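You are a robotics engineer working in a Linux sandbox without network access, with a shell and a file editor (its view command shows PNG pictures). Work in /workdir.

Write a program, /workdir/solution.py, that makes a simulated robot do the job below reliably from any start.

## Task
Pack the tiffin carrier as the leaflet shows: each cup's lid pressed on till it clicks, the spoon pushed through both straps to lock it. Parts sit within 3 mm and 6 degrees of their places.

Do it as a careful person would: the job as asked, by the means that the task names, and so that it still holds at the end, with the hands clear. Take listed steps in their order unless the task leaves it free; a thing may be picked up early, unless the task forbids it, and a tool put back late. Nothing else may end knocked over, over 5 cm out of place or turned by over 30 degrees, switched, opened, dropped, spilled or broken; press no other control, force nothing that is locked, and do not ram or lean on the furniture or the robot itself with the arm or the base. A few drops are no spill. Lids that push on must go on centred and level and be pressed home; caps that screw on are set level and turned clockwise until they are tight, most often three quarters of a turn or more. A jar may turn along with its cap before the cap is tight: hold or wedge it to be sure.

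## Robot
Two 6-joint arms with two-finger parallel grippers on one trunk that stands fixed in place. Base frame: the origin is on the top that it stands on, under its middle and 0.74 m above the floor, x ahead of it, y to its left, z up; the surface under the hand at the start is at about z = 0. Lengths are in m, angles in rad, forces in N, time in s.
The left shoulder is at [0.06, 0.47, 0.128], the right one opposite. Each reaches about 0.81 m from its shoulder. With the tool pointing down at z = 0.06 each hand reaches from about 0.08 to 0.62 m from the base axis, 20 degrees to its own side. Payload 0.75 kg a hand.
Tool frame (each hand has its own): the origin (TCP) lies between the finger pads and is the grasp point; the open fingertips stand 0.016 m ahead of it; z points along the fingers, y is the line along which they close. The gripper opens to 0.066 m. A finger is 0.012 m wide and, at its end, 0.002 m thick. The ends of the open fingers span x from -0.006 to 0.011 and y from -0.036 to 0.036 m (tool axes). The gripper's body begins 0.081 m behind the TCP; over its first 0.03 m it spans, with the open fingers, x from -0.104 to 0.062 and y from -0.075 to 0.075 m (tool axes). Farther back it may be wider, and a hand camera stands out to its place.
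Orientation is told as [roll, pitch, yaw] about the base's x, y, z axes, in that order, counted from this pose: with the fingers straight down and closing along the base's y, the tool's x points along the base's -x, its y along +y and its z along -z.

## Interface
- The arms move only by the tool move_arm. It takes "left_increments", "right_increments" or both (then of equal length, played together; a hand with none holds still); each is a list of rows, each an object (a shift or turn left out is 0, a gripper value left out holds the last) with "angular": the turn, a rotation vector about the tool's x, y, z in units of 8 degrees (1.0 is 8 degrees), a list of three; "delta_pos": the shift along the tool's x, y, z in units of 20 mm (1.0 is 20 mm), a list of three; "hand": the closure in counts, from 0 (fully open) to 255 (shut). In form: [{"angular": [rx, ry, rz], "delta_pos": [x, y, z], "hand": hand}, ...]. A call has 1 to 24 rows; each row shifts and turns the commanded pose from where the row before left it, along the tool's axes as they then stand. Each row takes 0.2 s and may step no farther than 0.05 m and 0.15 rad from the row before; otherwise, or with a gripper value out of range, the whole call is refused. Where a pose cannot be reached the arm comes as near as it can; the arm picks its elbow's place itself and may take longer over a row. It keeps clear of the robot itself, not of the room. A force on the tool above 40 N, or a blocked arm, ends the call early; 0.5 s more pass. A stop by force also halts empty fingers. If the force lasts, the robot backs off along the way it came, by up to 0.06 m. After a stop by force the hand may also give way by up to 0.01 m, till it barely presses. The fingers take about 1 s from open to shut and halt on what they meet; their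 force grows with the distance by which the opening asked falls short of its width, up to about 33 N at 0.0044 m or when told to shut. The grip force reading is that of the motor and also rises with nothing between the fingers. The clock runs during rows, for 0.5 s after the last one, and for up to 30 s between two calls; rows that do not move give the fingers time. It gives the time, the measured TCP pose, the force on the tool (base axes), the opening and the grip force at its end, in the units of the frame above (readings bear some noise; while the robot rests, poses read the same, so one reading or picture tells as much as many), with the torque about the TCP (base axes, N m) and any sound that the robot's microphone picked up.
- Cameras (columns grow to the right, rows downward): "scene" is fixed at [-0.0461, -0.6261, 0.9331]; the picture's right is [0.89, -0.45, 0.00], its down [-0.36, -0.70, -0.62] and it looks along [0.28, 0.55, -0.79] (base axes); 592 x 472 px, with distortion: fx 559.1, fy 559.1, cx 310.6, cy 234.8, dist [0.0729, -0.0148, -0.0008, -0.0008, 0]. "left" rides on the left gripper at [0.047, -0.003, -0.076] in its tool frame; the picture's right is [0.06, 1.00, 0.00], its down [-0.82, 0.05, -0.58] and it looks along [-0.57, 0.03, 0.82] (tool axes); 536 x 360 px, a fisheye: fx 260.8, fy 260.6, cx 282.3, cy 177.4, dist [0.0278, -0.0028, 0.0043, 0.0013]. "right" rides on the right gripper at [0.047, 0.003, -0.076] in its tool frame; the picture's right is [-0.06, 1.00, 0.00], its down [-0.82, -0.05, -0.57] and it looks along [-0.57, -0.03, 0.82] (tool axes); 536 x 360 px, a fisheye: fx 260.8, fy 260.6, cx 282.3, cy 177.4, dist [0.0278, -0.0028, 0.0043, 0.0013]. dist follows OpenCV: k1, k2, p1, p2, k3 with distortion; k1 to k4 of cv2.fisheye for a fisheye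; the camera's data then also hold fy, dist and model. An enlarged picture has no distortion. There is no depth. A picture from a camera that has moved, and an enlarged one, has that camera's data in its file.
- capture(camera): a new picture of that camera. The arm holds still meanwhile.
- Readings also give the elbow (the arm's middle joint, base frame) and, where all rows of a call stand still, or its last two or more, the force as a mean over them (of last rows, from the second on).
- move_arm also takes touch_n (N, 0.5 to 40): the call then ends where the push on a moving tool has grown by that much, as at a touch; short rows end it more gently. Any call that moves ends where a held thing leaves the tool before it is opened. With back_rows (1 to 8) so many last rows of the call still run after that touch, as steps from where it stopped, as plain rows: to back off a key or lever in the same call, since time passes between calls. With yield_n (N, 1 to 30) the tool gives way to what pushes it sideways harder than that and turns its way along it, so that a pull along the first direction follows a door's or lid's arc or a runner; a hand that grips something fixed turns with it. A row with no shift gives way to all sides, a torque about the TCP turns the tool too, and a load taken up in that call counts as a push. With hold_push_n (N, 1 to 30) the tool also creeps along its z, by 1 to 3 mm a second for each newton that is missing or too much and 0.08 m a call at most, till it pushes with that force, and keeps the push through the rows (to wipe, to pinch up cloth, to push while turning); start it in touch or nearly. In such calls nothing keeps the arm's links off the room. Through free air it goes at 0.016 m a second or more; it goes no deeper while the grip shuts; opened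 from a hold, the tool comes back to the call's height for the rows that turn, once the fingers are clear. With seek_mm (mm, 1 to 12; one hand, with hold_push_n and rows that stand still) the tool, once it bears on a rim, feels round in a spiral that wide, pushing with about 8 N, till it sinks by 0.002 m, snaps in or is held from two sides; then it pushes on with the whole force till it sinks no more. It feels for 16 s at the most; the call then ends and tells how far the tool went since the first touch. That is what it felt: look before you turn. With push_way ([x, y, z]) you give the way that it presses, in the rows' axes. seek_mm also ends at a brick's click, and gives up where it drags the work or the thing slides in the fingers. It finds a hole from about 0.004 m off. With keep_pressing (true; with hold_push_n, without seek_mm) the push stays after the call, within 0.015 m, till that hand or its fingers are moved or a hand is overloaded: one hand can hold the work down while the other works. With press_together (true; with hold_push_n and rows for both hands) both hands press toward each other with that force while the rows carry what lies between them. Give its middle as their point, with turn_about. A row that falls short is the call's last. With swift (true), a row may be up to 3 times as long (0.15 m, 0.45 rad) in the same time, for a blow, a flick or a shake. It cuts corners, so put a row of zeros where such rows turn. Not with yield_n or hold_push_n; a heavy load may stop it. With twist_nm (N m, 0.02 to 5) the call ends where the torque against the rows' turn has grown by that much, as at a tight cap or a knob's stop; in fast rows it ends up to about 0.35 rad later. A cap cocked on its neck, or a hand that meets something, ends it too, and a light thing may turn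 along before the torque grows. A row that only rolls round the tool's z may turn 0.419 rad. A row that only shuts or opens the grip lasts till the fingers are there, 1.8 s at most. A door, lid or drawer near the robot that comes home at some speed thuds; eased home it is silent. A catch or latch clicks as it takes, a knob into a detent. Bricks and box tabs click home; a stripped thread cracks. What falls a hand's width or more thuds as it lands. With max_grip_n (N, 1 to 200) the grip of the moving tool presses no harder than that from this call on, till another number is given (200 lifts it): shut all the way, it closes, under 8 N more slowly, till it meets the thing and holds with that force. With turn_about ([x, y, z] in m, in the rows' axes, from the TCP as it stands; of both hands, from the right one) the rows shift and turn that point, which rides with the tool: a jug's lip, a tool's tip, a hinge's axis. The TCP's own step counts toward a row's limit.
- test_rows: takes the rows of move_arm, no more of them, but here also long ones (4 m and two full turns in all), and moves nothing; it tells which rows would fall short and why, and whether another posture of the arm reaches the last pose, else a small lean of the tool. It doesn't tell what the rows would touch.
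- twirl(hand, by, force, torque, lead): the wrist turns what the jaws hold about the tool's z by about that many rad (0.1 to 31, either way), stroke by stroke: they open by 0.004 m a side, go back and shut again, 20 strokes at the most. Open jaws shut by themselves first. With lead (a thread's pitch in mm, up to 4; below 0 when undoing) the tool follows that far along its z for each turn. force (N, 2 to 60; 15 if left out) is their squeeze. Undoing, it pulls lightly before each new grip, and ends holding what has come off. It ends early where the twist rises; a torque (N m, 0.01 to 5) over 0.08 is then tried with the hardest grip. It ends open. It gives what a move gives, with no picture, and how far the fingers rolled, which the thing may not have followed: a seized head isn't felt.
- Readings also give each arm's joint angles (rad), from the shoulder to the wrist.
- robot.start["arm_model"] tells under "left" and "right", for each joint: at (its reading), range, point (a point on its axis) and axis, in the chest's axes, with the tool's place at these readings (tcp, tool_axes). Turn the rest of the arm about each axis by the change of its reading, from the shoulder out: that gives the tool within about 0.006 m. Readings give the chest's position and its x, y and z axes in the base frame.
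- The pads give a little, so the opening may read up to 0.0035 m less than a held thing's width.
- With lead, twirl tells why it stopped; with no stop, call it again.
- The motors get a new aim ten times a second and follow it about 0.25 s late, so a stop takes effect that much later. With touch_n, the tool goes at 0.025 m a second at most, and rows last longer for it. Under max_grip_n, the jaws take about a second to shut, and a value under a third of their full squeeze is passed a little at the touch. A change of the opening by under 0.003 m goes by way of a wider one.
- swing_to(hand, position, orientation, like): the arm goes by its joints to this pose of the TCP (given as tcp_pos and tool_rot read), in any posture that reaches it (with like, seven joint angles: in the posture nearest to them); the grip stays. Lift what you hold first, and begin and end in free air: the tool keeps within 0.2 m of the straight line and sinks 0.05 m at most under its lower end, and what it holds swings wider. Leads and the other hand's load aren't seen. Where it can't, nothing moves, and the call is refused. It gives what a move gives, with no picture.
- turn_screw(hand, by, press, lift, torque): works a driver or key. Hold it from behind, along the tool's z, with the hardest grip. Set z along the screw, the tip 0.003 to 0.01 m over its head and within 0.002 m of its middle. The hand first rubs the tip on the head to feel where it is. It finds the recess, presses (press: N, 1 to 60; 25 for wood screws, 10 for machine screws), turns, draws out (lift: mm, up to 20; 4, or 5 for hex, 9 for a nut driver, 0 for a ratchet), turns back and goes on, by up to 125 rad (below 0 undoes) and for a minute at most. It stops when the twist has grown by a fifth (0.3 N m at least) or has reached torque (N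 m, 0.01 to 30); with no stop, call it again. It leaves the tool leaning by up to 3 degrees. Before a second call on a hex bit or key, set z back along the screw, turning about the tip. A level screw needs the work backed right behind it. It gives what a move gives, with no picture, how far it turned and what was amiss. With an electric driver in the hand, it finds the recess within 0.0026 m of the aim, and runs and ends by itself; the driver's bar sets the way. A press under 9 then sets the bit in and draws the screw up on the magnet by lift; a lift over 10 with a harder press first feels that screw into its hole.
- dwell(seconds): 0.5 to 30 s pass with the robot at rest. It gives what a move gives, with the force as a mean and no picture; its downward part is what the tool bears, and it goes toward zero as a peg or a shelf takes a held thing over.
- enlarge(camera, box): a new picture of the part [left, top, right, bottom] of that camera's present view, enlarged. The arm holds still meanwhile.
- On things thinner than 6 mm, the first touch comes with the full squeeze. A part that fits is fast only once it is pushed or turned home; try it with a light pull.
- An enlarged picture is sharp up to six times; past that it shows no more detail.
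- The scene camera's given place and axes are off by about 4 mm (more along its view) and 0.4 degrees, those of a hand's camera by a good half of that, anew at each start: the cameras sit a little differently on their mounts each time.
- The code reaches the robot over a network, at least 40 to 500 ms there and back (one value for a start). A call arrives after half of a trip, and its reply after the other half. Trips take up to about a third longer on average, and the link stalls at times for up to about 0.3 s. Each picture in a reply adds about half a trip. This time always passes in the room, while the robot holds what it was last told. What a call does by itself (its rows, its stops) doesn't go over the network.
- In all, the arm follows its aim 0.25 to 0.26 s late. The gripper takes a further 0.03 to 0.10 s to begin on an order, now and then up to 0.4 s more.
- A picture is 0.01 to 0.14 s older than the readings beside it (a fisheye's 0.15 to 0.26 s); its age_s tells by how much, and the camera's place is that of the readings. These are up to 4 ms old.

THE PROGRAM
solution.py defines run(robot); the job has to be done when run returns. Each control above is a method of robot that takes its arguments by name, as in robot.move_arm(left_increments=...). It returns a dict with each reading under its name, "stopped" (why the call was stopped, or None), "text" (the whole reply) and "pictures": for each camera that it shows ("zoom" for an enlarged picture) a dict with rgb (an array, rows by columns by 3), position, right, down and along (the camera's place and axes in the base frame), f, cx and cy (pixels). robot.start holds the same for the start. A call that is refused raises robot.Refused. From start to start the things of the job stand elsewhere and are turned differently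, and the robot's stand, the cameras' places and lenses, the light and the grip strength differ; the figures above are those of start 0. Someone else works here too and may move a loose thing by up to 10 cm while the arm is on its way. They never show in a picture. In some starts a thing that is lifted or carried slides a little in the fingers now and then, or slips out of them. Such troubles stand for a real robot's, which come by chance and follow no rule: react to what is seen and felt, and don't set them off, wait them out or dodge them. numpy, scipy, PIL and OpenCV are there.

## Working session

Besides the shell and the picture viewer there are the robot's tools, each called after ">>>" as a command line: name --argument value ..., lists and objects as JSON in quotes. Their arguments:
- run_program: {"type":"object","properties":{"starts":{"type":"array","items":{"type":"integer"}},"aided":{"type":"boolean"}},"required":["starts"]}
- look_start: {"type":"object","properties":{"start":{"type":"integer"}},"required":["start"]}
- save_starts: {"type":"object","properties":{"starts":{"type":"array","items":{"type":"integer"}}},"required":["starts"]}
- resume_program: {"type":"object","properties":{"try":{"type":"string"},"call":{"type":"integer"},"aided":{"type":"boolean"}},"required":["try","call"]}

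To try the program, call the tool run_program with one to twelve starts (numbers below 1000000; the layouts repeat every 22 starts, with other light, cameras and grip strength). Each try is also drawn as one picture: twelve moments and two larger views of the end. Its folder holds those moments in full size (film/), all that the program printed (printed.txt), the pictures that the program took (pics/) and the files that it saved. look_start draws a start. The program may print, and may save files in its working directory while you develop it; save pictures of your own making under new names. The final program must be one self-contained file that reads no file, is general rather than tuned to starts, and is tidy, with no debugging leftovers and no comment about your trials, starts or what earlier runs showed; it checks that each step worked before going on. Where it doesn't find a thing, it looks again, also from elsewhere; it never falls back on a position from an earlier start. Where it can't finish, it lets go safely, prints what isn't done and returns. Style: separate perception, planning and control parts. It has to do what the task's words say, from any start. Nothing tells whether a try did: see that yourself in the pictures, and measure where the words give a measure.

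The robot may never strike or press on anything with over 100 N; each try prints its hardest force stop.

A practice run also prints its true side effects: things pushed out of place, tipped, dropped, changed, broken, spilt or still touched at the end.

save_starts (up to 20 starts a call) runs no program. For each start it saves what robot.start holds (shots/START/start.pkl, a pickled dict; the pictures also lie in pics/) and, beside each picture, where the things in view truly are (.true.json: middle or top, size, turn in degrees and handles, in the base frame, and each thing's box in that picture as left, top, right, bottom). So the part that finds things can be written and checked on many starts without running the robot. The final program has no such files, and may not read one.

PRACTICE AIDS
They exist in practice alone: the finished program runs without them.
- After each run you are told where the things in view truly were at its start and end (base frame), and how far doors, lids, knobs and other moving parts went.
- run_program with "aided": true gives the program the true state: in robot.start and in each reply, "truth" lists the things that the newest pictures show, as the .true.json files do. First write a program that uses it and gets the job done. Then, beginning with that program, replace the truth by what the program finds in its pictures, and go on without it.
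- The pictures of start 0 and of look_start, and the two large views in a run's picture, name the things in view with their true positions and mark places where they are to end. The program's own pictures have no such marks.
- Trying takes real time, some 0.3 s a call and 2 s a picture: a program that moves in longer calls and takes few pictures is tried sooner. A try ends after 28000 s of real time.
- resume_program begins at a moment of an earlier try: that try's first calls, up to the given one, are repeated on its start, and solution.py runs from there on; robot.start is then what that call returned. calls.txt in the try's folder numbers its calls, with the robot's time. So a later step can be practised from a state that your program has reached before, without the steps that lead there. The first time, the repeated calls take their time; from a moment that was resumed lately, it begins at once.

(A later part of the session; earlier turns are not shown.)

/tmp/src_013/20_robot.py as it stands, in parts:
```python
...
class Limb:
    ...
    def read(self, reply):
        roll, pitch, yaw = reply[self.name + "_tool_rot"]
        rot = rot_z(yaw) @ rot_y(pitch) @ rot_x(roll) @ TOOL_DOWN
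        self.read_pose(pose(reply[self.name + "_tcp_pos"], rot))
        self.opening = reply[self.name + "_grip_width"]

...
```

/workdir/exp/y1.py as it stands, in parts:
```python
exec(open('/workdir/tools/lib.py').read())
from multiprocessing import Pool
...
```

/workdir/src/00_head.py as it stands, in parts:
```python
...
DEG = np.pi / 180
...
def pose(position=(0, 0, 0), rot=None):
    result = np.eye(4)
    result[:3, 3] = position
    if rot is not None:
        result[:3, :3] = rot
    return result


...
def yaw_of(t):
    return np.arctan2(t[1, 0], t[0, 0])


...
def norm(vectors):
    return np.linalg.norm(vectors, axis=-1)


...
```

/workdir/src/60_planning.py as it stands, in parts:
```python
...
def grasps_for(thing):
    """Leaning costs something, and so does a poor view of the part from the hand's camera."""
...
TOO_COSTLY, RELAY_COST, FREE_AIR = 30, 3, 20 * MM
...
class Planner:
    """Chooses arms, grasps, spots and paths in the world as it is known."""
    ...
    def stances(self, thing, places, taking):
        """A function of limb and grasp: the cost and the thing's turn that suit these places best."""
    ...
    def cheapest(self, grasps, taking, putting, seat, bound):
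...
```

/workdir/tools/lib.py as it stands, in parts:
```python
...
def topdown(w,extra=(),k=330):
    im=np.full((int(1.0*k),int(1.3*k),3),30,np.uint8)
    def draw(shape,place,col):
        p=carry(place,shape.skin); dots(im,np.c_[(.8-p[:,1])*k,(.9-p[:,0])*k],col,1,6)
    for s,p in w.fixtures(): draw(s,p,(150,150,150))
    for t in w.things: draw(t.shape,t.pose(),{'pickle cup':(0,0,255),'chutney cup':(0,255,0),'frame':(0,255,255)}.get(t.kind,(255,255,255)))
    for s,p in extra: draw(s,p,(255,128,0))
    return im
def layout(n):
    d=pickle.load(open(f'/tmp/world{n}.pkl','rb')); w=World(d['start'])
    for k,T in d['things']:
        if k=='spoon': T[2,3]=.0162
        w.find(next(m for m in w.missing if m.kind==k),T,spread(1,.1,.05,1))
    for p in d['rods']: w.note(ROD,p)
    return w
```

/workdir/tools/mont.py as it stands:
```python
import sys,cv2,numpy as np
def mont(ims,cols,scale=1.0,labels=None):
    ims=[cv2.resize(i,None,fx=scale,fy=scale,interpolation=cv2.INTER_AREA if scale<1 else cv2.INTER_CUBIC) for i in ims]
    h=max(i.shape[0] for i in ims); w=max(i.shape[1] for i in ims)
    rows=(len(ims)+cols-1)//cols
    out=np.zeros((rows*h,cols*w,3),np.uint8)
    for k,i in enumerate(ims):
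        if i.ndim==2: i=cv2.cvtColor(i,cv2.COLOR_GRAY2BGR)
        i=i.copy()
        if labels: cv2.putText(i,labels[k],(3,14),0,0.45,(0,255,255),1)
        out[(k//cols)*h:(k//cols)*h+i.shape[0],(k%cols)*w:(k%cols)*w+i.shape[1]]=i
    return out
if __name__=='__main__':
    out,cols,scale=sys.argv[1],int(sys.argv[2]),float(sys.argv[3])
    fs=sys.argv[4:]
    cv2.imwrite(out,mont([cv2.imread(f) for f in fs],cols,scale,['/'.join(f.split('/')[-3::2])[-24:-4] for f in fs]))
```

```bash
cd /workdir && cat src/00_head.py src/10_shapes.py src/20_robot.py
```

```text
"""Packs a tiffin carrier: three tiers, six lidded cups, the cover and the locking spoon.

Models      shapes of the parts and of the robot, and the arms' kinematics
Perception  fits those shapes to the edges in pictures; one Kalman filter holds the
            poses of the parts and the calibration errors of the arms and cameras
Planning    grasps, set-down spots and collision-free paths
Control     follows joint paths while making up for the joints' friction
Job         the leaflet's steps, each of them checked before the next
"""
import itertools
from collections import namedtuple
from contextlib import suppress
from functools import lru_cache

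import cv2
import numpy as np
from scipy.linalg import block_diag
from scipy.spatial import ConvexHull, cKDTree
from scipy.spatial.transform import Rotation

MM = 1e-3
DEG = np.pi / 180
AHEAD, _, UP = np.eye(3)
HANDS = ("left", "right")


class Setback(Exception):
    """A step did not work out this time."""


class Unfinished(Exception):
    """The job cannot go on."""


# ======================================================================================
# Models: poses
# ======================================================================================

def rot_x(angle):
    c, s = np.cos(angle), np.sin(angle)
    return np.array([[1, 0, 0], [0, c, -s], [0, s, c]])


def rot_y(angle):
    c, s = np.cos(angle), np.sin(angle)
    return np.array([[c, 0, s], [0, 1, 0], [-s, 0, c]])


def rot_z(angle):
    c, s = np.cos(angle), np.sin(angle)
    return np.array([[c, -s, 0], [s, c, 0], [0, 0, 1]])


def rot_of(vector):
    return cv2.Rodrigues(np.asarray(vector, float))[0]


def vector_of(rot):
    sine = np.array([rot[2, 1] - rot[1, 2], rot[0, 2] - rot[2, 0], rot[1, 0] - rot[0, 1]]) / 2
    return sine if np.trace(rot) > 2.99999 else cv2.Rodrigues(rot)[0].ravel()


def pose(position=(0, 0, 0), rot=None):
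    result = np.eye(4)
    result[:3, 3] = position
    if rot is not None:
        result[:3, :3] = rot
    return result


def inverse(t):
    return pose(-t[:3, 3] @ t[:3, :3], t[:3, :3].T)


def carry(t, points):
    return np.asarray(points) @ t[:3, :3].T + t[:3, 3]


def nudged(t, delta):
    """The pose shifted by delta[:3] and turned about its own origin by delta[3:]."""
    return pose(t[:3, 3] + delta[:3], rot_of(delta[3:]) @ t[:3, :3])


def difference(t, reference):
    """The delta that nudges the reference onto t."""
    return np.r_[t[:3, 3] - reference[:3, 3], vector_of(t[:3, :3] @ reference[:3, :3].T)]


def raised(t, height):
    return pose(UP * height) @ t


def yaw_of(t):
    return np.arctan2(t[1, 0], t[0, 0])


def tilt_of(t):
    return np.arccos(np.clip(t[2, 2], -1, 1))


def levelled(t, height=None):
    """The pose turned upright by the shortest way, at the given height if there is one."""
    axis = np.cross(t[:3, 2], UP)
    rot = rot_of(axis / (norm(axis) + 1e-12) * tilt_of(t)) @ t[:3, :3]
    return pose([t[0, 3], t[1, 3], t[2, 3] if height is None else height], rot)


def lever(offset):
    """Maps a delta about one origin to the same motion about an origin at this offset."""
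    result = np.eye(6)
    x, y, z = offset
    result[:3, 3:] = [[0, z, -y], [-z, 0, x], [y, -x, 0]]
    return result


def norm(vectors):
    return np.linalg.norm(vectors, axis=-1)


def unit(vectors):
    return vectors / (norm(vectors)[..., None] + 1e-12)


def wrapped(angle):
    return (angle + np.pi) % (2 * np.pi) - np.pi


def deviation(place, goal, points, direction=UP):
    """How far these points are from where the goal would have them: across a direction and along it."""
    shifts = carry(place, points) - carry(goal, points)
    along = shifts @ direction
    return np.array([norm(shifts - np.outer(along, direction)).max(), abs(along).max()])


def spread(across, height, tilt, turn):
    """Covariance of a delta from its standard deviations in mm and degrees."""
    return np.diag(np.square([across * MM, across * MM, height * MM,
                              tilt * DEG, tilt * DEG, turn * DEG]))


# ======================================================================================
# Models: shapes (given in mm, kept in m)
#
# An edge sample is four vectors: its point, its tangent and the normals of the two
# faces that meet there.
# ======================================================================================

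class Hull:
    """A convex solid. Only the edges of drawn solids are looked for in pictures."""

    def __init__(self, corners, drawn=True):
        corners = np.array(corners, float) * MM
        hull = ConvexHull(corners)
        self.drawn = drawn
        self.planes = np.unique(hull.equations.round(7), axis=0)
        normals = hull.equations[:, :3]
        self.ridges = np.array([
            [*corners[np.delete(hull.simplices[i], k)], normals[i], normals[j]]
            for i, neighbours in enumerate(hull.neighbors) for k, j in enumerate(neighbours)
            if j > i and normals[i] @ normals[j] < 0.9999])

    def distance(self, points):
        return (points @ self.planes[:, :3].T + self.planes[:, 3]).max(axis=1)

    def hides(self, eye, points, margin):
        outside = self.planes[:, :3] @ eye + self.planes[:, 3] - margin
        rate = (points - eye) @ self.planes[:, :3].T + 1e-15
        crossing = -outside / rate
        enter = np.where(rate < 0, crossing, 0).max(axis=1, initial=0)
        leave = np.where(rate > 0, crossing, 1).min(axis=1, initial=1)
        return enter < leave

    def edges(self, step, eye=None):
        counts = np.maximum(1, norm(self.ridges[:, 1] - self.ridges[:, 0]) // step).astype(int)
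        samples = np.repeat(self.ridges, counts, axis=0)
        share = np.concatenate([(np.arange(n) + 0.5) / n for n in counts])
        along = samples[:, 1] - samples[:, 0]
        samples[:, 0] += along * share[:, None]
        samples[:, 1] = unit(along)
        return samples


class Tube:
    """An upright ring or disc; its outside may taper to another radius at the foot."""

    def __init__(self, inner, outer, low, high, foot=None, drawn=True):
        self.inner, self.outer, self.low, self.high = np.array([inner, outer, low, high]) * MM
        self.foot = self.outer if foot is None else foot * MM
        self.drawn = drawn

    def radius_at(self, height):
        return np.interp(height, [self.low, self.high], [self.foot, self.outer])

    def distance(self, points):
        radius, height = np.hypot(points[:, 0], points[:, 1]), points[:, 2]
        across = radius - self.radius_at(height)
        if self.inner:
            across = np.maximum(across, self.inner - radius)
        along = np.maximum(self.low - height, height - self.high)
        return np.where((across > 0) & (along > 0), np.hypot(across, along),
                        np.maximum(across, along))

    def hides(self, eye, points, margin):
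        rays = points - eye + 1e-15
        ends = (np.array([[self.low - margin], [self.high + margin]]) - eye[2]) / rays[:, 2]
        enter, leave = np.clip(np.sort(ends, axis=0), 0, 1)
        nearest = np.clip(-rays[:, :2] @ eye[:2] / norm(rays[:, :2]) ** 2, enter, leave)
        spots = eye + rays * np.array([enter, nearest, leave])[..., None]
        radii = norm(spots[..., :2])
        meets = (enter < leave) & (radii < self.radius_at(spots[..., 2]) + margin).any(axis=0)
        return meets & (radii.max(axis=0) > self.inner - margin) if self.inner else meets

    def edges(self, step, eye=None):
        circles = [(self.outer, self.high, 1, 1), (self.foot, self.low, -1, 1)]
        if self.inner:
            circles.append((self.inner, self.high, 1, -1))
        samples = []
        for radius, height, facing, outward in circles:
            angles = np.linspace(0, 2 * np.pi, int(2 * np.pi * radius / step) + 4, endpoint=False)
            radial = np.c_[np.cos(angles), np.sin(angles), 0 * angles]
            samples.append(np.stack([radial * radius + UP * height, np.cross(UP, radial),
                                     0 * radial + UP * facing, radial * outward], axis=1))
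        if eye is not None and norm(eye[:2]) > self.outer:
            for side in (-1, 1):
                bearing = np.arctan2(eye[1], eye[0]) + side * np.arccos(self.outer / norm(eye[:2]))
                radial, tangent, _ = rot_z(bearing).T
                flank = unit(radial * (self.outer - self.foot) + UP * (self.high - self.low))
                samples += [[[radial * self.radius_at(z) + UP * z, flank,
                              unit(radial + tangent), unit(radial - tangent)]]
                            for z in np.arange(self.low + step, self.high - step, step)]
        return np.concatenate(samples)


class Shape:
    """A rigid union of solids."""

    def __init__(self, *solids):
        self.solids = solids
        self.skin = np.concatenate([solid.edges(4 * MM)[:, 0] for solid in solids])
        self.low, self.high = self.skin.min(axis=0) - 2 * MM, self.skin.max(axis=0) + 2 * MM
        self.centre = (self.low + self.high) / 2
        self.radius = norm(self.skin - self.centre).max() + 2 * MM

    def gap_to(self, points, limit):
        """The least distance to these points, or the limit if that is less."""
        near = points[((points > self.low - limit) & (points < self.high + limit)).all(axis=1)]
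        if not len(near):
            return limit
        return min(limit, *(solid.distance(near).min() for solid in self.solids))

    def hides(self, eye, points, margin):
        """Which points the shape, grown by the margin, hides from the eye."""
        hidden = np.zeros(len(points), bool)
        near = norm(np.cross(unit(points - eye), self.centre - eye)) < self.radius + margin
        if near.any():
            for solid in self.solids:
                if solid.distance(eye[None])[0] > margin + 2 * MM:
                    hidden[near] |= solid.hides(eye, points[near], margin)
        return hidden

    def outline(self, eye, step, creases, solids=None):
        """The edge samples that the eye sees; sharp edges inside the contour are optional."""
        samples = np.concatenate([s.edges(step, eye) for s in solids or self.solids if s.drawn])
        to_eye = unit(eye - samples[:, 0])
        facing = np.einsum("nij,nj->ni", samples[:, 2:], to_eye) > 0
        seen = facing[:, 0] != facing[:, 1]
        if creases:
            seen |= facing.all(axis=1) & ((samples[:, 2] * samples[:, 3]).sum(axis=1) < 0.5)
        samples = samples[seen & (abs((samples[:, 1] * to_eye).sum(axis=1)) < 0.98)]
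        return samples[~self.hides(eye, samples[:, 0], -0.3 * MM)]


def box(xs, ys, zs, drawn=True):
    return Hull(list(itertools.product(xs, ys, zs)), drawn)


def ring(radius):
    return [(radius * np.cos(a), radius * np.sin(a)) for a in np.arange(10) * np.pi / 5]


def lugs(zs):
    return [box((sx * 62, sx * 74), (sy * 12, sy * 15), zs) for sx in (-1, 1) for sy in (-1, 1)]


def strap(side):
    xs = (side * 66, side * 69)
    profile = [(11, 3), (11, 193.5), (4, 203.3)]
    slot = box(xs, (-6.8, 6.8), (181, 187.3))
    return Hull([(x, sy * y, z) for x in xs for y, z in profile for sy in (-1, 1)]), slot


def tier(*filling):
    return Shape(Tube(61.5, 63.9, 6.2, 62), Tube(0, 61.5, 0, 6, foot=58, drawn=False),
                 *lugs((40.5, 52.3)), *filling)


def cover():
    bar = Hull([(u, y, 46 + v) for u, v in ring(3.5) for y in (-35, 35)])
    legs = [Hull([(u, y + v, z) for u, v in ring(3.5) for z in (9, 40)]) for y in (-38.3, 38.3)]
    rails = [box((-50, 50), (side * 6.7, side * 9.2), (8, 10.7)) for side in (-1, 1)]
    return Shape(Tube(0, 64, 7.3, 9), Tube(0, 60, 0, 7.3, drawn=False), bar, *legs, *rails,
                 *lugs((8, 19)))


def spoon():
    def blade(*stations):
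        return Hull([(x, side * y, z) for x, y in stations for side in (-1, 1) for z in (-0.6, 0.6)])
    sections = (1, 0.6), (0.99, -0.4), (0.7, -3.4), (0.25, -5.6)
    bowl = Hull([(96.3 + 23.4 * size * np.cos(a), 16 * size * np.sin(a), z)
                 for a in np.arange(28) * np.pi / 14 for size, z in sections])
    return Shape(blade((-119, 1.8), (-110, 5), (41, 5)), blade((41, 8.6), (75, 5.2)), bowl)


CUP = Shape(Tube(24.8, 27.3, 2, 32, foot=24.4), Tube(0, 24.2, 0, 21.6, drawn=False))
ROD = Shape(Tube(0, 12, 0, 205), box((-8, 8), (-8, 8), (0, 200)), Tube(0, 42, 0, 46))
SPOON_REST = Shape(box((-95, 45), (-14, 14), (0, 4)), box((-93, -83), (-13.5, 13.5), (3, 15)),
                   box((31, 41), (-13.5, 13.5), (3, 15)))
SHAPES = {
    "frame": Shape(Tube(0, 68.8, 0, 5.2), Tube(61.5, 64.5, 5, 9.3), *strap(1), *strap(-1)),
    "rice tier": tier(Tube(0, 61.5, 3, 47, drawn=False)),
    "empty tier": tier(),
    "pickle cup": CUP,
    "chutney cup": CUP,
    "lid": Shape(Tube(0, 26.8, 4.8, 8.8), Tube(0, 24.5, 0, 5, drawn=False), Tube(0, 6.1, 8.5, 20.4)),
    "cover": cover(),
    "spoon": spoon(),
    "leaflet": Shape(Hull([(x + thick, y, z) for x, z in ((0, 0), (148, 260)) for y in (-208, 208)
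                           for thick in (0, 2)]), box((0, 189), (-208, 208), (0, 1))),
}
TIERS = ("rice tier", "empty tier")
ROUND = ("pickle cup", "chutney cup", "lid")
KIT = {"frame": 1, "rice tier": 1, "empty tier": 2, "pickle cup": 3, "chutney cup": 3, "lid": 6,
       "cover": 1, "spoon": 1, "leaflet": 1}
WEIGHTS = {"rice tier": 2.0, "empty tier": 1.0, "pickle cup": 0.3, "chutney cup": 0.3, "lid": 0.1,
           "cover": 0.7, "spoon": 0.3}


# ======================================================================================
# Models: the robot
#
# Joint vectors hold waist, shoulder, elbow, forearm roll, wrist pitch and wrist roll,
# with the right arm's signs for both arms.
# ======================================================================================

UPPER_ARM, UPPER_ARM_BEND, FOREARM, HAND_LENGTH = 0.3059, 0.1961, 0.3, 0.1998
JOINT_LOW = np.array([-3.05, -1.81, 0.035, -3.05, -1.83, -3.05])
JOINT_HIGH = np.array([3.05, 1.22, 3.10, 3.05, 2.19, 3.05])
TOOL_DOWN = np.diag([-1.0, 1.0, -1.0])
PAD, PAD_RADIUS = np.array([3.1, 0, 11]) * MM, 5 * MM
FULL_OPENING = 66 * MM


def finger(side):
    """A finger, in tool axes but with y counted from its pad."""
    def slab(*sections, drawn):
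        return Hull([(x, side * y, z) for z, xs, ys in sections for x in xs for y in ys], drawn)
    return Shape(slab((16, (-1.9, 8.1), (0, 1.7)), (-34, (-17.8, 18.8), (4, 21.1)), drawn=True),
                 slab((-31, (-20, 19), (4, 23)), (-47, (-25, 30), (5, 26)),
                      (-62, (-28, 30), (6, 26)), (-77, (-20, 22), (6, 26)), drawn=False))


FINGERS = {side: finger(side) for side in (-1, 1)}
PALM = Shape(box((-24, 27), (-76, 76), (-110, -76)), box((20, 62), (-13, 13), (-97, -71)),
             box((-116, -30), (-26, 26), (-142, -94)), box((-42, 30), (-32, 32), (-225, -85)))
UPPER_ARM_SHAPE = Shape(box((-15, 15), (-23, 23), (100, 320)), box((-22, 85), (-45, 45), (265, 330)))
FOREARM_SHAPE = Shape(box((-28, 28), (-40, 40), (-25, 325)))
ARM_BASE = Shape(Tube(0, 48, 0, 150), Tube(0, 70, 0, 80), Tube(0, 108, 0, 14),
                 box((-200, 0), (-50, 50), (0, 50)))
HEAD_POLE = Shape(Tube(0, 52, 0, 45), Tube(0, 42, 0, 90), box((-185, -75), (-70, 90), (560, 730)),
                  Hull([(x + u, v, z) for u, v in ring(20) for x, z in ((5, 90), (-158, 565))]))


def link_poses(joints):
    """Upper arm, forearm and tool, seen from the shoulder."""
    upper = rot_z(joints[0]) @ rot_y(joints[1])
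    fore = upper @ rot_y(joints[2])
    tool = fore @ rot_z(joints[3]) @ rot_y(joints[4]) @ rot_z(joints[5])
    elbow = upper @ rot_y(UPPER_ARM_BEND)[:, 2] * UPPER_ARM
    tcp = elbow + fore[:, 2] * FOREARM + tool[:, 2] * HAND_LENGTH
    return pose(rot=upper), pose(elbow, fore), pose(tcp, tool)


def joints_for(tool):
    """The elbow-up joints for a tool pose seen from the shoulder; stretched if too far."""
    wrist = tool[:3, 3] - tool[:3, 2] * HAND_LENGTH
    waist = np.arctan2(wrist[1], wrist[0])
    cosine = (wrist @ wrist - UPPER_ARM ** 2 - FOREARM ** 2) / (2 * UPPER_ARM * FOREARM)
    bend = np.arccos(np.clip(cosine, -1, 1))
    lean = (np.arctan2(norm(wrist[:2]), wrist[2])
            - np.arctan2(FOREARM * np.sin(bend), UPPER_ARM + FOREARM * np.cos(bend)))
    m = (rot_z(waist) @ rot_y(lean + bend)).T @ tool[:3, :3]
    return np.array([waist, lean - UPPER_ARM_BEND, bend + UPPER_ARM_BEND,
                     np.arctan2(m[1, 2], m[0, 2]), np.arccos(np.clip(m[2, 2], -1, 1)),
                     np.arctan2(m[2, 1], -m[2, 0])])


def joint_torques(joints, forces):
    """The torques from forces that act on the given links (0 to 2) at the given points."""
    upper, fore, tool = link_poses(joints)
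    wrist = carry(fore, UP * FOREARM)
    axes = np.array([UP, upper[:3, 1], upper[:3, 1], fore[:3, 2],
                     fore[:3, :3] @ rot_z(joints[3])[:, 1], tool[:3, 2]])
    origins = np.array([0 * UP, 0 * UP, fore[:3, 3], wrist, wrist, wrist])
    torques = np.zeros(6)
    for link, point, force in forces:
        count = (2, 3, 6)[link]
        arms = carry((upper, fore, tool)[link], point) - origins
        torques[:count] += (np.cross(arms, force) * axes).sum(axis=1)[:count]
    return torques


def gravity_torques(joints):
    return joint_torques(joints, [(0, [0.03, 0, 0.15], -7.8 * UP), (1, [0, 0, 0.15], -7.4 * UP),
                                  (2, [0, 0, -0.12], -7.4 * UP)])


class Limb:
    """An arm as the program knows it: its readings and the errors found in them.

    The errors are joint offsets, the joints' sag under gravity and the shoulder's delta.
    """

    DOUBT = np.diag(np.square([0.03] * 6 + [1e-6, 0.002, 0.003, 0.015, 0.015, 1e-6]
                              + [0.005] * 3 + [0.01] * 3))

    def __init__(self, name, start):
        self.name = name
        self.shoulder = pose(np.add(start["chest position"], start["arm_model"][name]["point"][1]))
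        self.errors = np.zeros(len(self.DOUBT))
        self.read(start)

    def read(self, reply):
        roll, pitch, yaw = reply[self.name + "_tool_rot"]
        rot = rot_z(yaw) @ rot_y(pitch) @ rot_x(roll) @ TOOL_DOWN
        self.read_pose(pose(reply[self.name + "_tcp_pos"], rot))
        self.opening = reply[self.name + "_grip_width"]

    def read_pose(self, tool):
        self.joints = joints_for(inverse(self.shoulder) @ tool)

    def reckoned(self, joints):
        """The tool pose that the robot itself reckons from these readings."""
        return self.shoulder @ link_poses(joints)[2]

    def slack(self, joints):
        return self.errors[:6] + self.errors[6:12] * cached_gravity(tuple(joints.round(2)))

    def links(self, joints=None):
        joints = self.joints if joints is None else joints
        shoulder = nudged(self.shoulder, self.errors[12:])
        return [shoulder @ link for link in link_poses(joints + self.slack(joints))]

    def pose(self, joints=None):
        """Where the tool truly is at these readings."""
        return self.links(joints)[2]

    def true_joints(self, tool):
        return joints_for(inverse(nudged(self.shoulder, self.errors[12:])) @ tool)

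    def solve(self, tool):
        """The readings at which the tool truly has this pose, if it is within reach."""
        true = self.true_joints(tool)
        return true - self.slack(true - self.slack(true))

    def shapes(self, joints=None, opening=None):
        """Upper arm, forearm, palm and the two fingers, with their poses."""
        upper, fore, tool = self.links(joints)
        half = (self.opening if opening is None else opening) / 2
        return [(UPPER_ARM_SHAPE, upper), (FOREARM_SHAPE, fore), (PALM, tool),
                *((shape, tool @ pose([0, side * half, 0])) for side, shape in FINGERS.items())]

    def base(self):
        return ARM_BASE, levelled(self.shoulder, 0)

    def correct(self, change):
        self.errors = self.errors + change

    def sensitivity(self):
        """How the delta of the tool's pose depends on the errors."""
        errors, reference, columns = self.errors, self.pose(), []
        for change in np.eye(len(errors)) * 1e-5:
            self.errors = errors + change
            columns.append(difference(self.pose(), reference) / 1e-5)
        self.errors = errors
        return np.array(columns).T


@lru_cache(maxsize=4096)
def cached_gravity(joints):
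    return gravity_torques(np.array(joints))
```

```bash
cd /workdir && cat src/40_world.py src/55_tracker.py; cat tools/fake.py tools/fsum.sh tools/lib.py; cat exp/full.py
```

```text
# ======================================================================================
# Perception: the world model
# ======================================================================================

STILL = spread(0, 0, 0, 0)
Match = namedtuple("Match", "fit slack")


class Thing:
    """A part or a camera, with its pose relative to its bearer: a limb, a thing or none."""

    def __init__(self, kind, local, bearer=None):
        self.kind, self.shape = kind, SHAPES.get(kind)
        self.local, self.bearer = local, bearer

    def pose(self):
        return base_of(self.bearer) @ self.local

    def goes_with(self, other):
        return other in (self, self.bearer) or isinstance(self.bearer, Thing) and self.bearer.goes_with(other)

    def turn(self, turn):
        self.local = self.local @ turn

    def correct(self, change):
        self.local = nudged(self.local, change)


def base_of(bearer):
    return np.eye(4) if bearer is None else bearer.pose()


def axes_of(bearer):
    """Turns a delta from the bearer's axes into the base's."""
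    return np.kron(np.eye(2), base_of(bearer)[:3, :3])


def stacked(readings):
    rows, values, noises = zip(*readings)
    return np.concatenate(rows), np.concatenate(values), block_diag(*noises)


class World:
    """A Kalman filter over the poses of things and cameras and the errors of the limbs.

    A thing that has gone missing stays among the things, as an obstacle, until it is found.
    """

    def __init__(self, start):
        self.things, self.slots, self.doubt = [], {}, np.zeros((0, 0))
        self.limbs = {name: self.enrol(Limb(name, start), Limb.DOUBT) for name in HANDS}
        self.clutter, self.ground = [], ConvexHull([*ring(0.05), self.limbs["left"].shoulder[:2, 3]])
        self.cameras = {}
        for name, data in start["pictures"].items():
            limb = self.limbs.get(name)
            camera = Thing("camera", inverse(base_of(limb)) @ camera_pose(data), limb)
            doubt = spread(2.3, 2.8, 0.25, 0.25) if limb else spread(5, 6, 0.45, 0.45)
            self.cameras[name] = self.enrol(camera, doubt)
        self.missing = [self.enrol(Thing(kind, pose()), np.zeros((6, 6)))
                        for kind, count in KIT.items() for _ in range(count)]

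    def enrol(self, item, doubt):
        slot = self.slots[item] = slice(len(self.doubt), len(self.doubt) + len(doubt))
        self.doubt = np.pad(self.doubt, (0, len(doubt)))
        self.doubt[slot, slot] = doubt
        return item

    def known(self):
        return [thing for thing in self.things if not any(map(thing.goes_with, self.missing))]

    def loose(self, kind):
        return [thing for thing in self.known() if thing.kind == kind and thing.bearer is None]

    def lose(self, thing):
        """Takes it that the thing is no longer where it was; if it was carried, it has fallen."""
        self.hand_over(thing, None)
        thing.local = levelled(thing.local, 0)
        self.missing.append(thing)

    def find(self, thing, place, doubt):
        """Takes a missing thing to be at this place, whatever was known of it before."""
        slot = self.slots[thing]
        self.doubt[slot] = self.doubt[:, slot] = 0
        self.doubt[slot, slot] = doubt
        thing.bearer, thing.local = None, place
        self.missing.remove(thing)
        self.ground = ConvexHull(np.r_[self.ground.points, carry(place, thing.shape.skin[::12])[:, :2]])
        if thing not in self.things:
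            self.things.append(thing)
            if thing.kind == "spoon":
                self.note(SPOON_REST, levelled(place, 0))

    def note(self, shape, place):
        """Keeps an obstacle in mind that is no part of the job."""
        self.clutter = [(other, where) for other, where in self.clutter
                        if other is not shape or norm(where[:3, 3] - place[:3, 3]) > 25 * MM] + [(shape, place)]

    def held_by(self, limb):
        return next((thing for thing in self.things if thing.bearer is limb), None)

    def slopes(self, item, origin):
        """How the item's delta about this origin depends on the state."""
        if item is None:
            return np.zeros((6, len(self.doubt)))
        is_limb = isinstance(item, Limb)
        result = self.slopes(None if is_limb else item.bearer, origin)
        own = item.sensitivity() if is_limb else axes_of(item.bearer)
        result[:, self.slots[item]] = lever(origin - item.pose()[:3, 3]) @ own
        return result

    def surprise(self, rows, values, noise):
        return values @ np.linalg.solve(rows @ self.doubt @ rows.T + noise, values)

    def update(self, rows, values, noise):
        shared = rows @ self.doubt
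        gain = np.linalg.solve(shared @ rows.T + noise, shared).T
        lessened = self.doubt - gain @ shared
        self.doubt = (lessened + lessened.T) / 2
        for item, slot in self.slots.items():
            item.correct(gain[slot] @ values)

    def loosen(self, thing, doubt):
        """Allows that the thing has moved on its bearer."""
        axes, slot = axes_of(thing.bearer), self.slots[thing]
        self.doubt[slot, slot] += axes.T @ doubt @ axes

    def unsettle(self, limb, angles):
        """Allows that the joints' offsets have changed by about these angles."""
        index = self.slots[limb].start + np.arange(6)
        self.doubt[index, index] += np.square(angles)

    def pin(self, thing, place, doubt, reference=None):
        """Takes in that the thing stands at this place, as seen from the reference."""
        origin = thing.pose()[:3, 3]
        rows = self.slopes(thing, origin) - self.slopes(reference, origin)
        self.update(rows, difference(place, thing.pose()), doubt)

    def hand_over(self, thing, bearer):
        place = thing.pose()
        change = np.eye(len(self.doubt))
        change[self.slots[thing]] = axes_of(bearer).T @ (self.slopes(thing, place[:3, 3])
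                                                         - self.slopes(bearer, place[:3, 3]))
        self.doubt = change @ self.doubt @ change.T
        thing.bearer, thing.local = bearer, inverse(base_of(bearer)) @ place

    def fixtures(self):
        return [(HEAD_POLE, pose())] + [limb.base() for limb in self.limbs.values()] + self.clutter


class Eyes:
    """Takes pictures and corrects the world model by them."""

    def __init__(self, robot, world):
        self.robot, self.world = robot, world
        self.scene_lens = Lens(robot.start["pictures"]["scene"])

    def hand_picture(self, limb):
        picture = Picture(self.robot.capture(camera=limb.name)["pictures"][limb.name], limb.name)
        start = self.robot.start
        mount = inverse(Limb(limb.name, start).pose()) @ camera_pose(start["pictures"][limb.name])
        limb.read_pose(picture.read_pose @ inverse(mount))
        return picture

    def scene_tile(self, centre, width):
        size = self.scene_lens.size
        half = size / size[0] * np.clip(width, size[0] / 6, size[0]) / 2
        centre = np.clip(centre, half, size - half)
        corners = np.r_[centre - half, centre + half].round().astype(int)
        return self.robot.enlarge(camera="scene", box=corners.tolist())["pictures"]["zoom"]

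    def scene_picture(self, *things, margin=0.03):
        """An enlarged view of these things."""
        lens, view = self.scene_lens, inverse(self.world.cameras["scene"].pose())
        points = np.concatenate([carry(view @ thing.pose(), thing.shape.skin) for thing in things])
        pixels = lens.project(points)
        extent = np.ptp(pixels, axis=0) + 2 * margin * lens.focal / points[:, 2].mean()
        centre = (pixels.min(axis=0) + pixels.max(axis=0)) / 2
        return Picture(self.scene_tile(centre, (extent / lens.size).max() * lens.size[0]), "scene")

    def overview(self):
        size = self.scene_lens.size
        return Picture(mosaic([self.scene_tile(size * [u, v], 0.37 * size[0])
                               for u, v in itertools.product((0, 0.5, 1), repeat=2)]), "scene")

    def screens(self, picture, things=(), margin=-0.3 * MM):
        """What may hide these things in the picture."""
        world = self.world
        screens = [(*fixture, 3 * MM) for fixture in world.fixtures()]
        for name, limb in world.limbs.items():
            if name == picture.camera:
                screens += [(*link, 1.2 * MM) for link in limb.shapes() if link[0] is not PALM]
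            else:
                screens += [(*link, 3 * MM) for link in limb.shapes()]
        return screens + [(t.shape, t.pose(), margin) for t in world.known() if t not in things]

    def outline(self, picture, thing):
        return visible_outline(thing.shape, thing.pose(), picture, self.world.cameras[picture.camera].pose(),
                               self.screens(picture, [thing]))

    def match(self, picture, anchor, samples, slack):
        """Fits edge samples that go with the anchor, which may have moved within the slack."""
        world, camera = self.world, self.world.cameras[picture.camera]
        origin = samples[:, 0].mean(axis=0)
        slopes = world.slopes(anchor, origin) - world.slopes(camera, origin)
        shift = lever(origin - base_of(anchor)[:3, 3])
        return Fit(picture, camera.pose(), samples, origin,
                   slopes @ world.doubt @ slopes.T + shift @ slack @ shift.T)

    def reading(self, fit, anchor, blur=STILL):
        """Rows, values and noise for the filter; the blur is what the samples' own errors leave open."""
        camera = self.world.cameras[fit.picture.camera]
        slopes = self.world.slopes(anchor, fit.origin) - self.world.slopes(camera, fit.origin)
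        floor = np.hypot(0.2, 0.4 * fit.pixel / MM)
        noise = np.eye(6) + fit.rows @ (blur + spread(floor, floor, 0.25, 0.2)) @ fit.rows.T
        return fit.rows @ slopes, fit.values, noise

    def best_fit(self, picture, thing, slacks):
        """Fits a thing with all that it bears, trying ever wider slacks while the fit is poor."""
        outlines = [self.outline(picture, part) for part in self.world.things if part.goes_with(thing)]
        samples = np.concatenate([outline for outline, _ in outlines])
        if len(samples) < 16 or max(share for _, share in outlines) < 0.15:
            return None
        best = Match(self.match(picture, thing, samples, STILL), slacks[0] if slacks else STILL)
        for rank, slack in enumerate(slacks):
            fit = self.match(picture, thing, samples, slack)
            if fit.quality > (max(best.fit.quality + 0.08, 0.5) if rank else best.fit.quality + 0.03):
                best = Match(fit, slack)
            if best.fit.quality > 0.6:
                break
        return best

    def accept(self, matches, thing):
        """Takes in fits if they agree with each other and, within their slack, with the model."""
        world, doubt = self.world, self.world.doubt.copy()
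        reading = stacked([self.reading(fit, thing) for fit, _ in matches])
        if world.surprise(*reading) > 6 + 4 * len(matches):
            world.loosen(thing, max((slack for _, slack in matches), key=np.trace))
        if world.surprise(*reading) > 40:
            world.doubt = doubt
            return False
        world.update(*reading)
        return True

    def measure(self, pictures, thing, *slacks):
        """Corrects the pose of a thing, which may have moved within the slacks before the pictures.

        Tells whether it is there, or None if the pictures cannot show that.
        """
        matches = list(filter(None, (self.best_fit(picture, thing, slacks) for picture in pictures)))
        good = sorted((m for m in matches if m.fit.quality > 0.42), key=lambda m: -m.fit.quality)
        before = thing.pose()
        if not (good and (self.accept(good, thing) or self.accept(good[:1], thing))):
            return False if matches else None
        if len(slacks) > 1 and deviation(thing.pose(), before, thing.shape.skin).max() > 10 * MM:
            self.world.loosen(thing, slacks[0])
            return self.measure(pictures, thing)
        return True

    def calibrate(self, limb):
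        """Takes a picture with a hand's camera and corrects that limb and the things around it."""
        picture = self.hand_picture(limb)
        self.check_mount(picture)
        self.align(picture)
        return picture

    def align(self, picture):
        """Finds where a hand's camera is from all the things that are roughly known."""
        limb = self.world.limbs[picture.camera]
        samples = np.concatenate([self.outline(picture, thing)[0] for thing in self.world.known()
                                  if not thing.goes_with(limb)] + [np.zeros((0, 4, 3))])
        if len(samples) > 30:
            fit = self.match(picture, None, samples, spread(2, 2, 0.1, 0.1))
            reading = self.reading(fit, None, spread(2, 2, 0.5, 0.5))
            if fit.quality > 0.3 and self.world.surprise(*reading) < 30:
                self.world.update(*reading)

    def check_mount(self, picture):
        """Finds how a hand's camera sits from the fingers that it shows."""
        limb, camera = self.world.limbs[picture.camera], self.world.cameras[picture.camera]
        samples = np.concatenate([visible_outline(*finger, picture, camera.pose(), [])[0]
                                  for finger in limb.shapes()[3:]])
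        blur = spread(0.2, 0.3, 0.3, 0.3)
        fit = self.match(picture, limb, samples, blur)
        reading = self.reading(fit, limb, blur)
        if fit.quality > 0.5 and self.world.surprise(*reading) < 30:
            self.world.update(*reading)


# ======================================================================================
# Perception: keeping track of things that may have moved
# ======================================================================================

SLID, NUDGED, TIPPED = spread(2, 0.1, 0.1, 0.5), spread(3, 0.1, 0.1, 3), spread(3, 2, 2.5, 3)
SHOVED, MOVED = spread(12, 0.1, 0.1, 8), spread(45, 0.1, 0.1, 15)


def slip_of(thing):
    """How far a held thing may slide and turn between the pads."""
    shift = lever(thing.pose()[:3, 3] - carry(thing.bearer.pose(), PAD)) @ axes_of(thing.bearer)
    return shift @ np.diag(np.square([2 * MM, 0.5 * MM, 2 * MM, 4 * DEG, 4 * DEG, 2.5 * DEG])) @ shift.T


def play_of(part):
    """How far a part of the stack may slide at a touch."""
    return SLID / 25 if part.kind in (*TIERS, "cover") else SLID


def distance(thing, place):
    return norm(thing.pose()[:2, 3] - place[:2, 3])


class Tracker:
    """Checks that things are where the world model has them."""

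    def __init__(self, eyes):
        self.eyes, self.world = eyes, eyes.world
        self.frame = next(thing for thing in self.world.missing if thing.kind == "frame")

    def take_bearings(self, picture, *without):
        """Refines the camera's pose together with the poses of the things on the table."""
        for thing in sorted(self.world.known(), key=lambda t: distance(t, picture.read_pose)):
            if thing.bearer is None and thing not in without:
                self.eyes.measure([picture], thing)

    def take_stock(self, picture):
        self.take_bearings(picture)
        Search(self.eyes, picture).run()

    def review(self, picture, place, without):
        """Checks the things around a place; one that is not seen counts as moved if it shows up elsewhere."""
        world = self.world
        unseen = [thing for thing in world.known()
                  if thing.bearer is None and thing not in (without, self.frame) and distance(thing, place) < 0.15
                  and self.eyes.measure([picture], thing, NUDGED) is False]
        if unseen:
            world.missing += unseen
            Search(self.eyes, picture).run()
            world.missing = [thing for thing in world.missing if thing not in unseen]

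    def recognise(self, picture, thing):
        """Makes sure of a thing that is about to be taken; the scene camera has the second word."""
        eyes = self.eyes
        if not (eyes.measure([picture], thing, NUDGED, SHOVED)
                or eyes.measure([eyes.scene_picture(thing)], thing, NUDGED)):
            self.world.lose(thing)
            raise Setback("it is not where it was")

    def check_lugs(self, picture, tier):
        """From afar a tier's lugs are easily mistaken; a close picture settles where they are."""
        scores = Search(self.eyes, picture).lug_scores(tier.kind, tier.pose(), self.eyes.screens(picture, [tier]))
        if scores.max() > scores[[-2, -1, 0, 1, 2]].max() + 1.3:
            tier.turn(LUG_TURNS[scores.argmax()])
            self.world.loosen(tier, spread(1, 0, 0, 3))
            raise Setback("its lugs are elsewhere than they seemed")

    def check_frame(self, *pictures):
        """Follows the frame with all that is in it; tells whether it seems to stand upright."""
        world, frame = self.world, self.frame
        before = frame.pose()
        world.loosen(frame, NUDGED / 200)
        gone = self.eyes.measure(pictures, frame, NUDGED, TIPPED, SHOVED, MOVED) is False
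        tilt = tilt_of(frame.pose())
        if tilt > 0.2 * DEG:
            world.loosen(frame, TIPPED)
            world.pin(frame, levelled(frame.pose(), 0), spread(50, 0.1, 0.05, 50))
        if gone and not any(thing.bearer is frame for thing in world.things):
            world.lose(frame)
            raise Setback("the frame is not where it was")
        if distance(frame, before) > 15 * MM:
            raise Setback("the frame has been moved")
        return tilt < 1.2 * DEG and not gone

    def neighbours(self, thing, seat):
        """The other parts that sit in the frame at about the seat's height."""
        return [part for part in self.world.things
                if part is not self.frame and part.goes_with(self.frame) and not part.goes_with(thing)
                and part.bearer.kind != "lid" and abs(part.pose()[2, 3] - seat.pose()[2, 3]) < 40 * MM]

    def watch(self, limb, thing, seat):
        """Looks with two cameras at a thing near its seat; tells whether both are seen and in order."""
        eyes = self.eyes
        shown = [thing, self.frame] if seat.base else [thing]
        pictures = [eyes.hand_picture(limb), eyes.scene_picture(*shown)]
        slack = slip_of(thing) if thing.bearer is limb else TIPPED
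        self.take_bearings(pictures[0], *shown)
        self.world.loosen(thing, slack / 200)
        seen = eyes.measure(pictures, thing, slack, 9 * slack)
        steady = seat.base is None or self.check_frame(*pictures)
        for part in self.neighbours(thing, seat) if seat.base else []:
            eyes.measure(pictures, part, play_of(part))
        return bool(seen and steady)

    def see_off(self, limb, thing, seat):
        """Looks at a thing that was let go; if it stands about level on its support, it does so exactly."""
        world = self.world
        world.loosen(thing, TIPPED / 4)
        for part in [self.frame, *self.neighbours(thing, seat)] if seat.base else []:
            world.loosen(part, play_of(part) / 9)
        if not (self.watch(limb, thing, seat) or self.watch(limb, thing, seat)):
            raise Setback("it is not seen where it was put")
        thing.turn(seat.nearest_turn(thing))
        if seat.forces and seat.miss(thing)[1] < 4 * MM:
            nested = seat.base is self.frame and seat.miss(thing)[0] < 6 * MM
            world.pin(thing, seat.pose(), spread(0.6 if nested else 50, 0.3, 0.15, 50), seat.base)


# a kinematic stand-in for the robot: tests the planning and catches plain bugs before a real try
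import sys,pickle,json,numpy as np
exec(compile(open('/workdir/solution.py').read(),'solution.py','exec'))
from scipy.spatial.transform import Rotation as Rot
from multiprocessing import Pool
class Fake:
    class Refused(Exception): pass
    def __init__(s,n):
        s.d=pickle.load(open(f'/tmp/world{n}.pkl','rb')); s.start=s.d['start']; s.start.pop('truth',0)
        s.truth=pickle.load(open(f'/tmp/sv{n}.pkl','rb'))['truth']
        s.T={h:Limb(h,s.start).pose() for h in HANDS}; s.w={h:0.066 for h in HANDS}; s.t=0
    def rep(s):
        r=dict(s.start,pictures={},stopped=None,text='time',time=s.t)
        for h in HANDS:
            r[h+'_tcp_pos']=s.T[h][:3,3].tolist(); r[h+'_tool_rot']=Rot.from_matrix(s.T[h][:3,:3]@TOOL_DOWN).as_euler('xyz').tolist(); r[h+'_grip_width']=s.w[h]
        return r
    def swing_to(s,**k): return s.rep()
    def move_arm(s,**k):
        json.dumps(k); s.t+=1
        for h in HANDS:
            rows=k.get(h+'_increments',[]); assert len(rows)<=24
            for r in rows:
                d=np.array(r.get('delta_pos',[0,0,0]))*.02; a=np.array(r.get('angular',[0,0,0]))*8*DEG; assert norm(d)<=.05 and norm(a)<=.15
                s.T[h]=s.T[h]@pose(d,rot_of(a)); s.t+=.2
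                if 'hand' in r: s.w[h]=.066*(1-r['hand']/255) or G['H'].grasp.width
        return s.rep()
G={}
Arm.command=lambda s,j,w,push=None: j
_press=Arm.press
def press(s,*a): _press(s,*a); s.clicked=True
Arm.press=press
Eyes.hand_picture=Eyes.scene_picture=Eyes.calibrate=Eyes.overview=lambda *a,**k: None
Eyes.measure=lambda *a,**k: True
class Search:
    def __init__(s,*a): pass
    def __getattr__(s,n): return lambda *a: []
def stock(s,picture):
    w=s.world
    if w.things: return
    for k,T in G['R'].d['things']:
        if k=='spoon': T[2,3]=.0162
        w.find(next(m for m in w.missing if m.kind==k),T,spread(1,.1,.05,1))
    for m in list(w.missing):
        for t in G['R'].truth:
            T=pose(t['centre'][:2]+[0],rot_z(t['yaw']*DEG))
            if KIND.get(t['name'],t['name'])==m.kind and m in w.missing and all(distance(x,T)>.04 for x in w.things): w.find(m,T,spread(1,.1,.05,1)); say('added',m.kind,T[:2,3]*1e3)
    for p in G['R'].d['rods']: w.note(ROD,p)
    say('== frame',(s.frame.pose()[:2,3]*1e3).round(),round(yaw_of(s.frame.pose())/DEG))
Tracker.take_stock=stock; Tracker.check_lugs=Tracker.take_bearings=lambda *a: None
_hi=Handler.__init__
def hi(s,r): _hi(s,r); G['H']=s
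Handler.__init__=hi
def one(n):
    DEV.lines=[]; DEV.log=[]; G['R']=Fake(n); run(G['R'])
    open(f'/tmp/fake{n}.txt','w').write('\n'.join(DEV.lines)+'\n')
    return n
if __name__=='__main__':
    Pool(2).map(one,[int(a) for a in sys.argv[1:]] or [0,1,2,3,26]+list(range(5,22)),1)
for n in ${@:-0 1 2 3 26 5 6 7 8 9 10 11 12 13 14 15 16 17 18 19 20 21}; do f=/tmp/fake$n.txt; echo "$n $(grep '== frame' $f | cut -c13-) relays $(grep -c RELAY $f) t $(tail -1 $f | cut -c4-) $(grep 'SETBACK\|Error' $f | cut -c22-50 | sort | uniq -c | tr -s ' \n' ' ')"; done
import glob,sys,pickle,json,time,os
sys.path.insert(0,'/workdir/tools')
from mont import mont
for _f in sorted(glob.glob('/workdir/src/[0-8]*.py')): exec(compile(open(_f).read(),_f,'exec'))
np.set_printoptions(precision=2,suppress=True,linewidth=200)
def loadpic(f):
    d=json.load(open(f[:-4]+'.json')); d['rgb']=cv2.imread(f)[...,::-1].copy(); return d
KIND={'tiffin frame':'frame','tiffin cover':'cover','locking spoon':'spoon','cup lid':'lid'}
def truth_pose(t):
    k=KIND.get(t['name'],t['name'])
    return k,pose(t['centre'][:2]+[0.0134 if k=='spoon' else t['foot_top_z'][0]],rot_z(t['yaw']*DEG))
def shot(s):
    return pickle.load(open(f'/workdir/shots/{s}/start.pkl','rb')),json.load(open(f'/workdir/shots/{s}/pics/000_scene.true.json'))['things']
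def dots(im,uv,col=(0,255,255),k=1):
    for u in uv:
        if abs(u).max()<5000: cv2.circle(im,(int((u[0]+.5)*k*16-8),int((u[1]+.5)*k*16-8)),12,col,-1,cv2.LINE_AA,4)
def bgr(rgb,k=1,gain=1.0): return cv2.resize(np.clip(rgb[...,::-1]*float(gain),0,255).astype(np.uint8),None,fx=k,fy=k,interpolation=cv2.INTER_CUBIC if k>=1 else cv2.INTER_AREA)
exec(open('/workdir/tools/replay.py').read())
class Snap:
    """the world of a try after call n, in the present code"""
    def __init__(s,name): s.name=name; s.S=pickle.load(open(f'/tmp/snap_{name}.pkl','rb')); s.R=Replay(name); s.log=s.R.log
    def at(s,n):
        d=s.S[n]; s.R.i=n; H=Handler(s.R); w=H.world; s.items=items=list(w.slots)
        w.doubt=d['doubt'].copy(); w.things=[items[i] for i in d['things']]; w.missing=[items[i] for i in d['missing']]
        w.clutter=[(ROD if r else SPOON_REST,p) for r,p in d['clutter']]; w.ground=ConvexHull(d['ground'])
        for x,v in zip(items,d['items']):
            if isinstance(x,Limb): x.errors,x.joints,x.opening=v
            else: x.local=v[0]; x.bearer=None if v[1] is None else items[v[1]]
        return H
    def picture(s,n):
        (c,p),=s.log[n-1][2]['pictures'].items(); return Picture(withrgb(p),'scene' if c=='zoom' else c)
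    def truth(s,n,kind): return [t for t in s.log[n-1][2]['truth'] if KIND.get(t['name'],t['name'])==kind]
def first(H,kind): return next(t for t in H.world.things if t.kind==kind)
def overlay(H,pic,k=1.2,kinds=None):
    im=bgr(pic.rgb,k,min(2.5,200/np.percentile(pic.rgb,97)))
    for t in H.world.known():
        if kinds is None or t.kind in kinds:
            o=H.eyes.outline(pic,t)[0]
            dots(im,pic.lens.project(carry(inverse(H.world.cameras[pic.camera].pose()),o[:,0])),(0,255,255) if t.kind=='frame' else (255,0,255),k)
    return im
def topdown(w,extra=(),k=330):
    im=np.full((int(1.0*k),int(1.3*k),3),30,np.uint8)
    def draw(shape,place,col):
        p=carry(place,shape.skin); dots(im,np.c_[(.8-p[:,1])*k,(.9-p[:,0])*k],col,1,6)
    for s,p in w.fixtures(): draw(s,p,(150,150,150))
    for t in w.things: draw(t.shape,t.pose(),{'pickle cup':(0,0,255),'chutney cup':(0,255,0),'frame':(0,255,255)}.get(t.kind,(255,255,255)))
    for s,p in extra: draw(s,p,(255,128,0))
    return im
def layout(n):
    d=pickle.load(open(f'/tmp/world{n}.pkl','rb')); w=World(d['start'])
    for k,T in d['things']:
        if k=='spoon': T[2,3]=.0162
        w.find(next(m for m in w.missing if m.kind==k),T,spread(1,.1,.05,1))
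    for p in d['rods']: w.note(ROD,p)
    return w
body=run
def run(robot): dev_run(robot,body)
```

```bash
cd /workdir && export OMP_NUM_THREADS=1 OPENBLAS_NUM_THREADS=1 && cat > exp/p1.py <<'EOF'
exec(open('/workdir/tools/lib.py').read())
def dots(im,uv,col=(0,255,255),k=1,r=12):
    for u in uv:
        if abs(u).max()<5000: cv2.circle(im,(int((u[0]+.5)*k*16-8),int((u[1]+.5)*k*16-8)),r,col,-1,cv2.LINE_AA,4)
ims=[]
for n in (26,11,14,19,9,13):
    w=layout(n); P=Planner(w)
    print('== layout',n,{h:(l.shoulder[:3,3]*1e3).round() for h,l in w.limbs.items()})
    for t in w.things:
        if t.kind in ('frame','leaflet'): continue
        tk=P.stances(t,[t.pose()],True)
        b=P.cheapest(grasps_for(t),tk,lambda *_:(0,None),None,TOO_COSTLY)
        if b.cost>9: print(t.kind,(t.pose()[:3,3]*1e3).round(),round(yaw_of(t.pose())/DEG),round(b.cost,1),b.limb and b.limb.name,[round(norm(l.shoulder[:2,3]-t.pose()[:2,3])*1e3) for l in w.limbs.values()])
    im=topdown(w); cv2.putText(im,str(n),(5,20),0,.6,(255,255,255)); ims.append(im)
cv2.imwrite('/tmp/a.png',np.vstack([np.hstack(ims[:3]),np.hstack(ims[3:])]))
EOF
python3 exp/p1.py
```

```text
== layout 26 {'left': array([ 60., 470., 128.]), 'right': array([  60., -470.,  128.])}
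lid [675. -52.  -0.] 0 30 None [807, 743]
== layout 11 {'left': array([ 60., 470., 128.]), 'right': array([  60., -470.,  128.])}
pickle cup [698.  27.  -0.] 0 30 None [777, 809]
== layout 14 {'left': array([ 60., 470., 128.]), 'right': array([  60., -470.,  128.])}
spoon [578. -57.  16.] -57 30 None [739, 662]
== layout 19 {'left': array([ 60., 470., 128.]), 'right': array([  60., -470.,  128.])}
spoon [ 612. -114.   16.] -62 30 None [804, 657]
== layout 9 {'left': array([ 60., 470., 128.]), 'right': array([  60., -470.,  128.])}
== layout 13 {'left': array([ 60., 470., 128.]), 'right': array([  60., -470.,  128.])}
```

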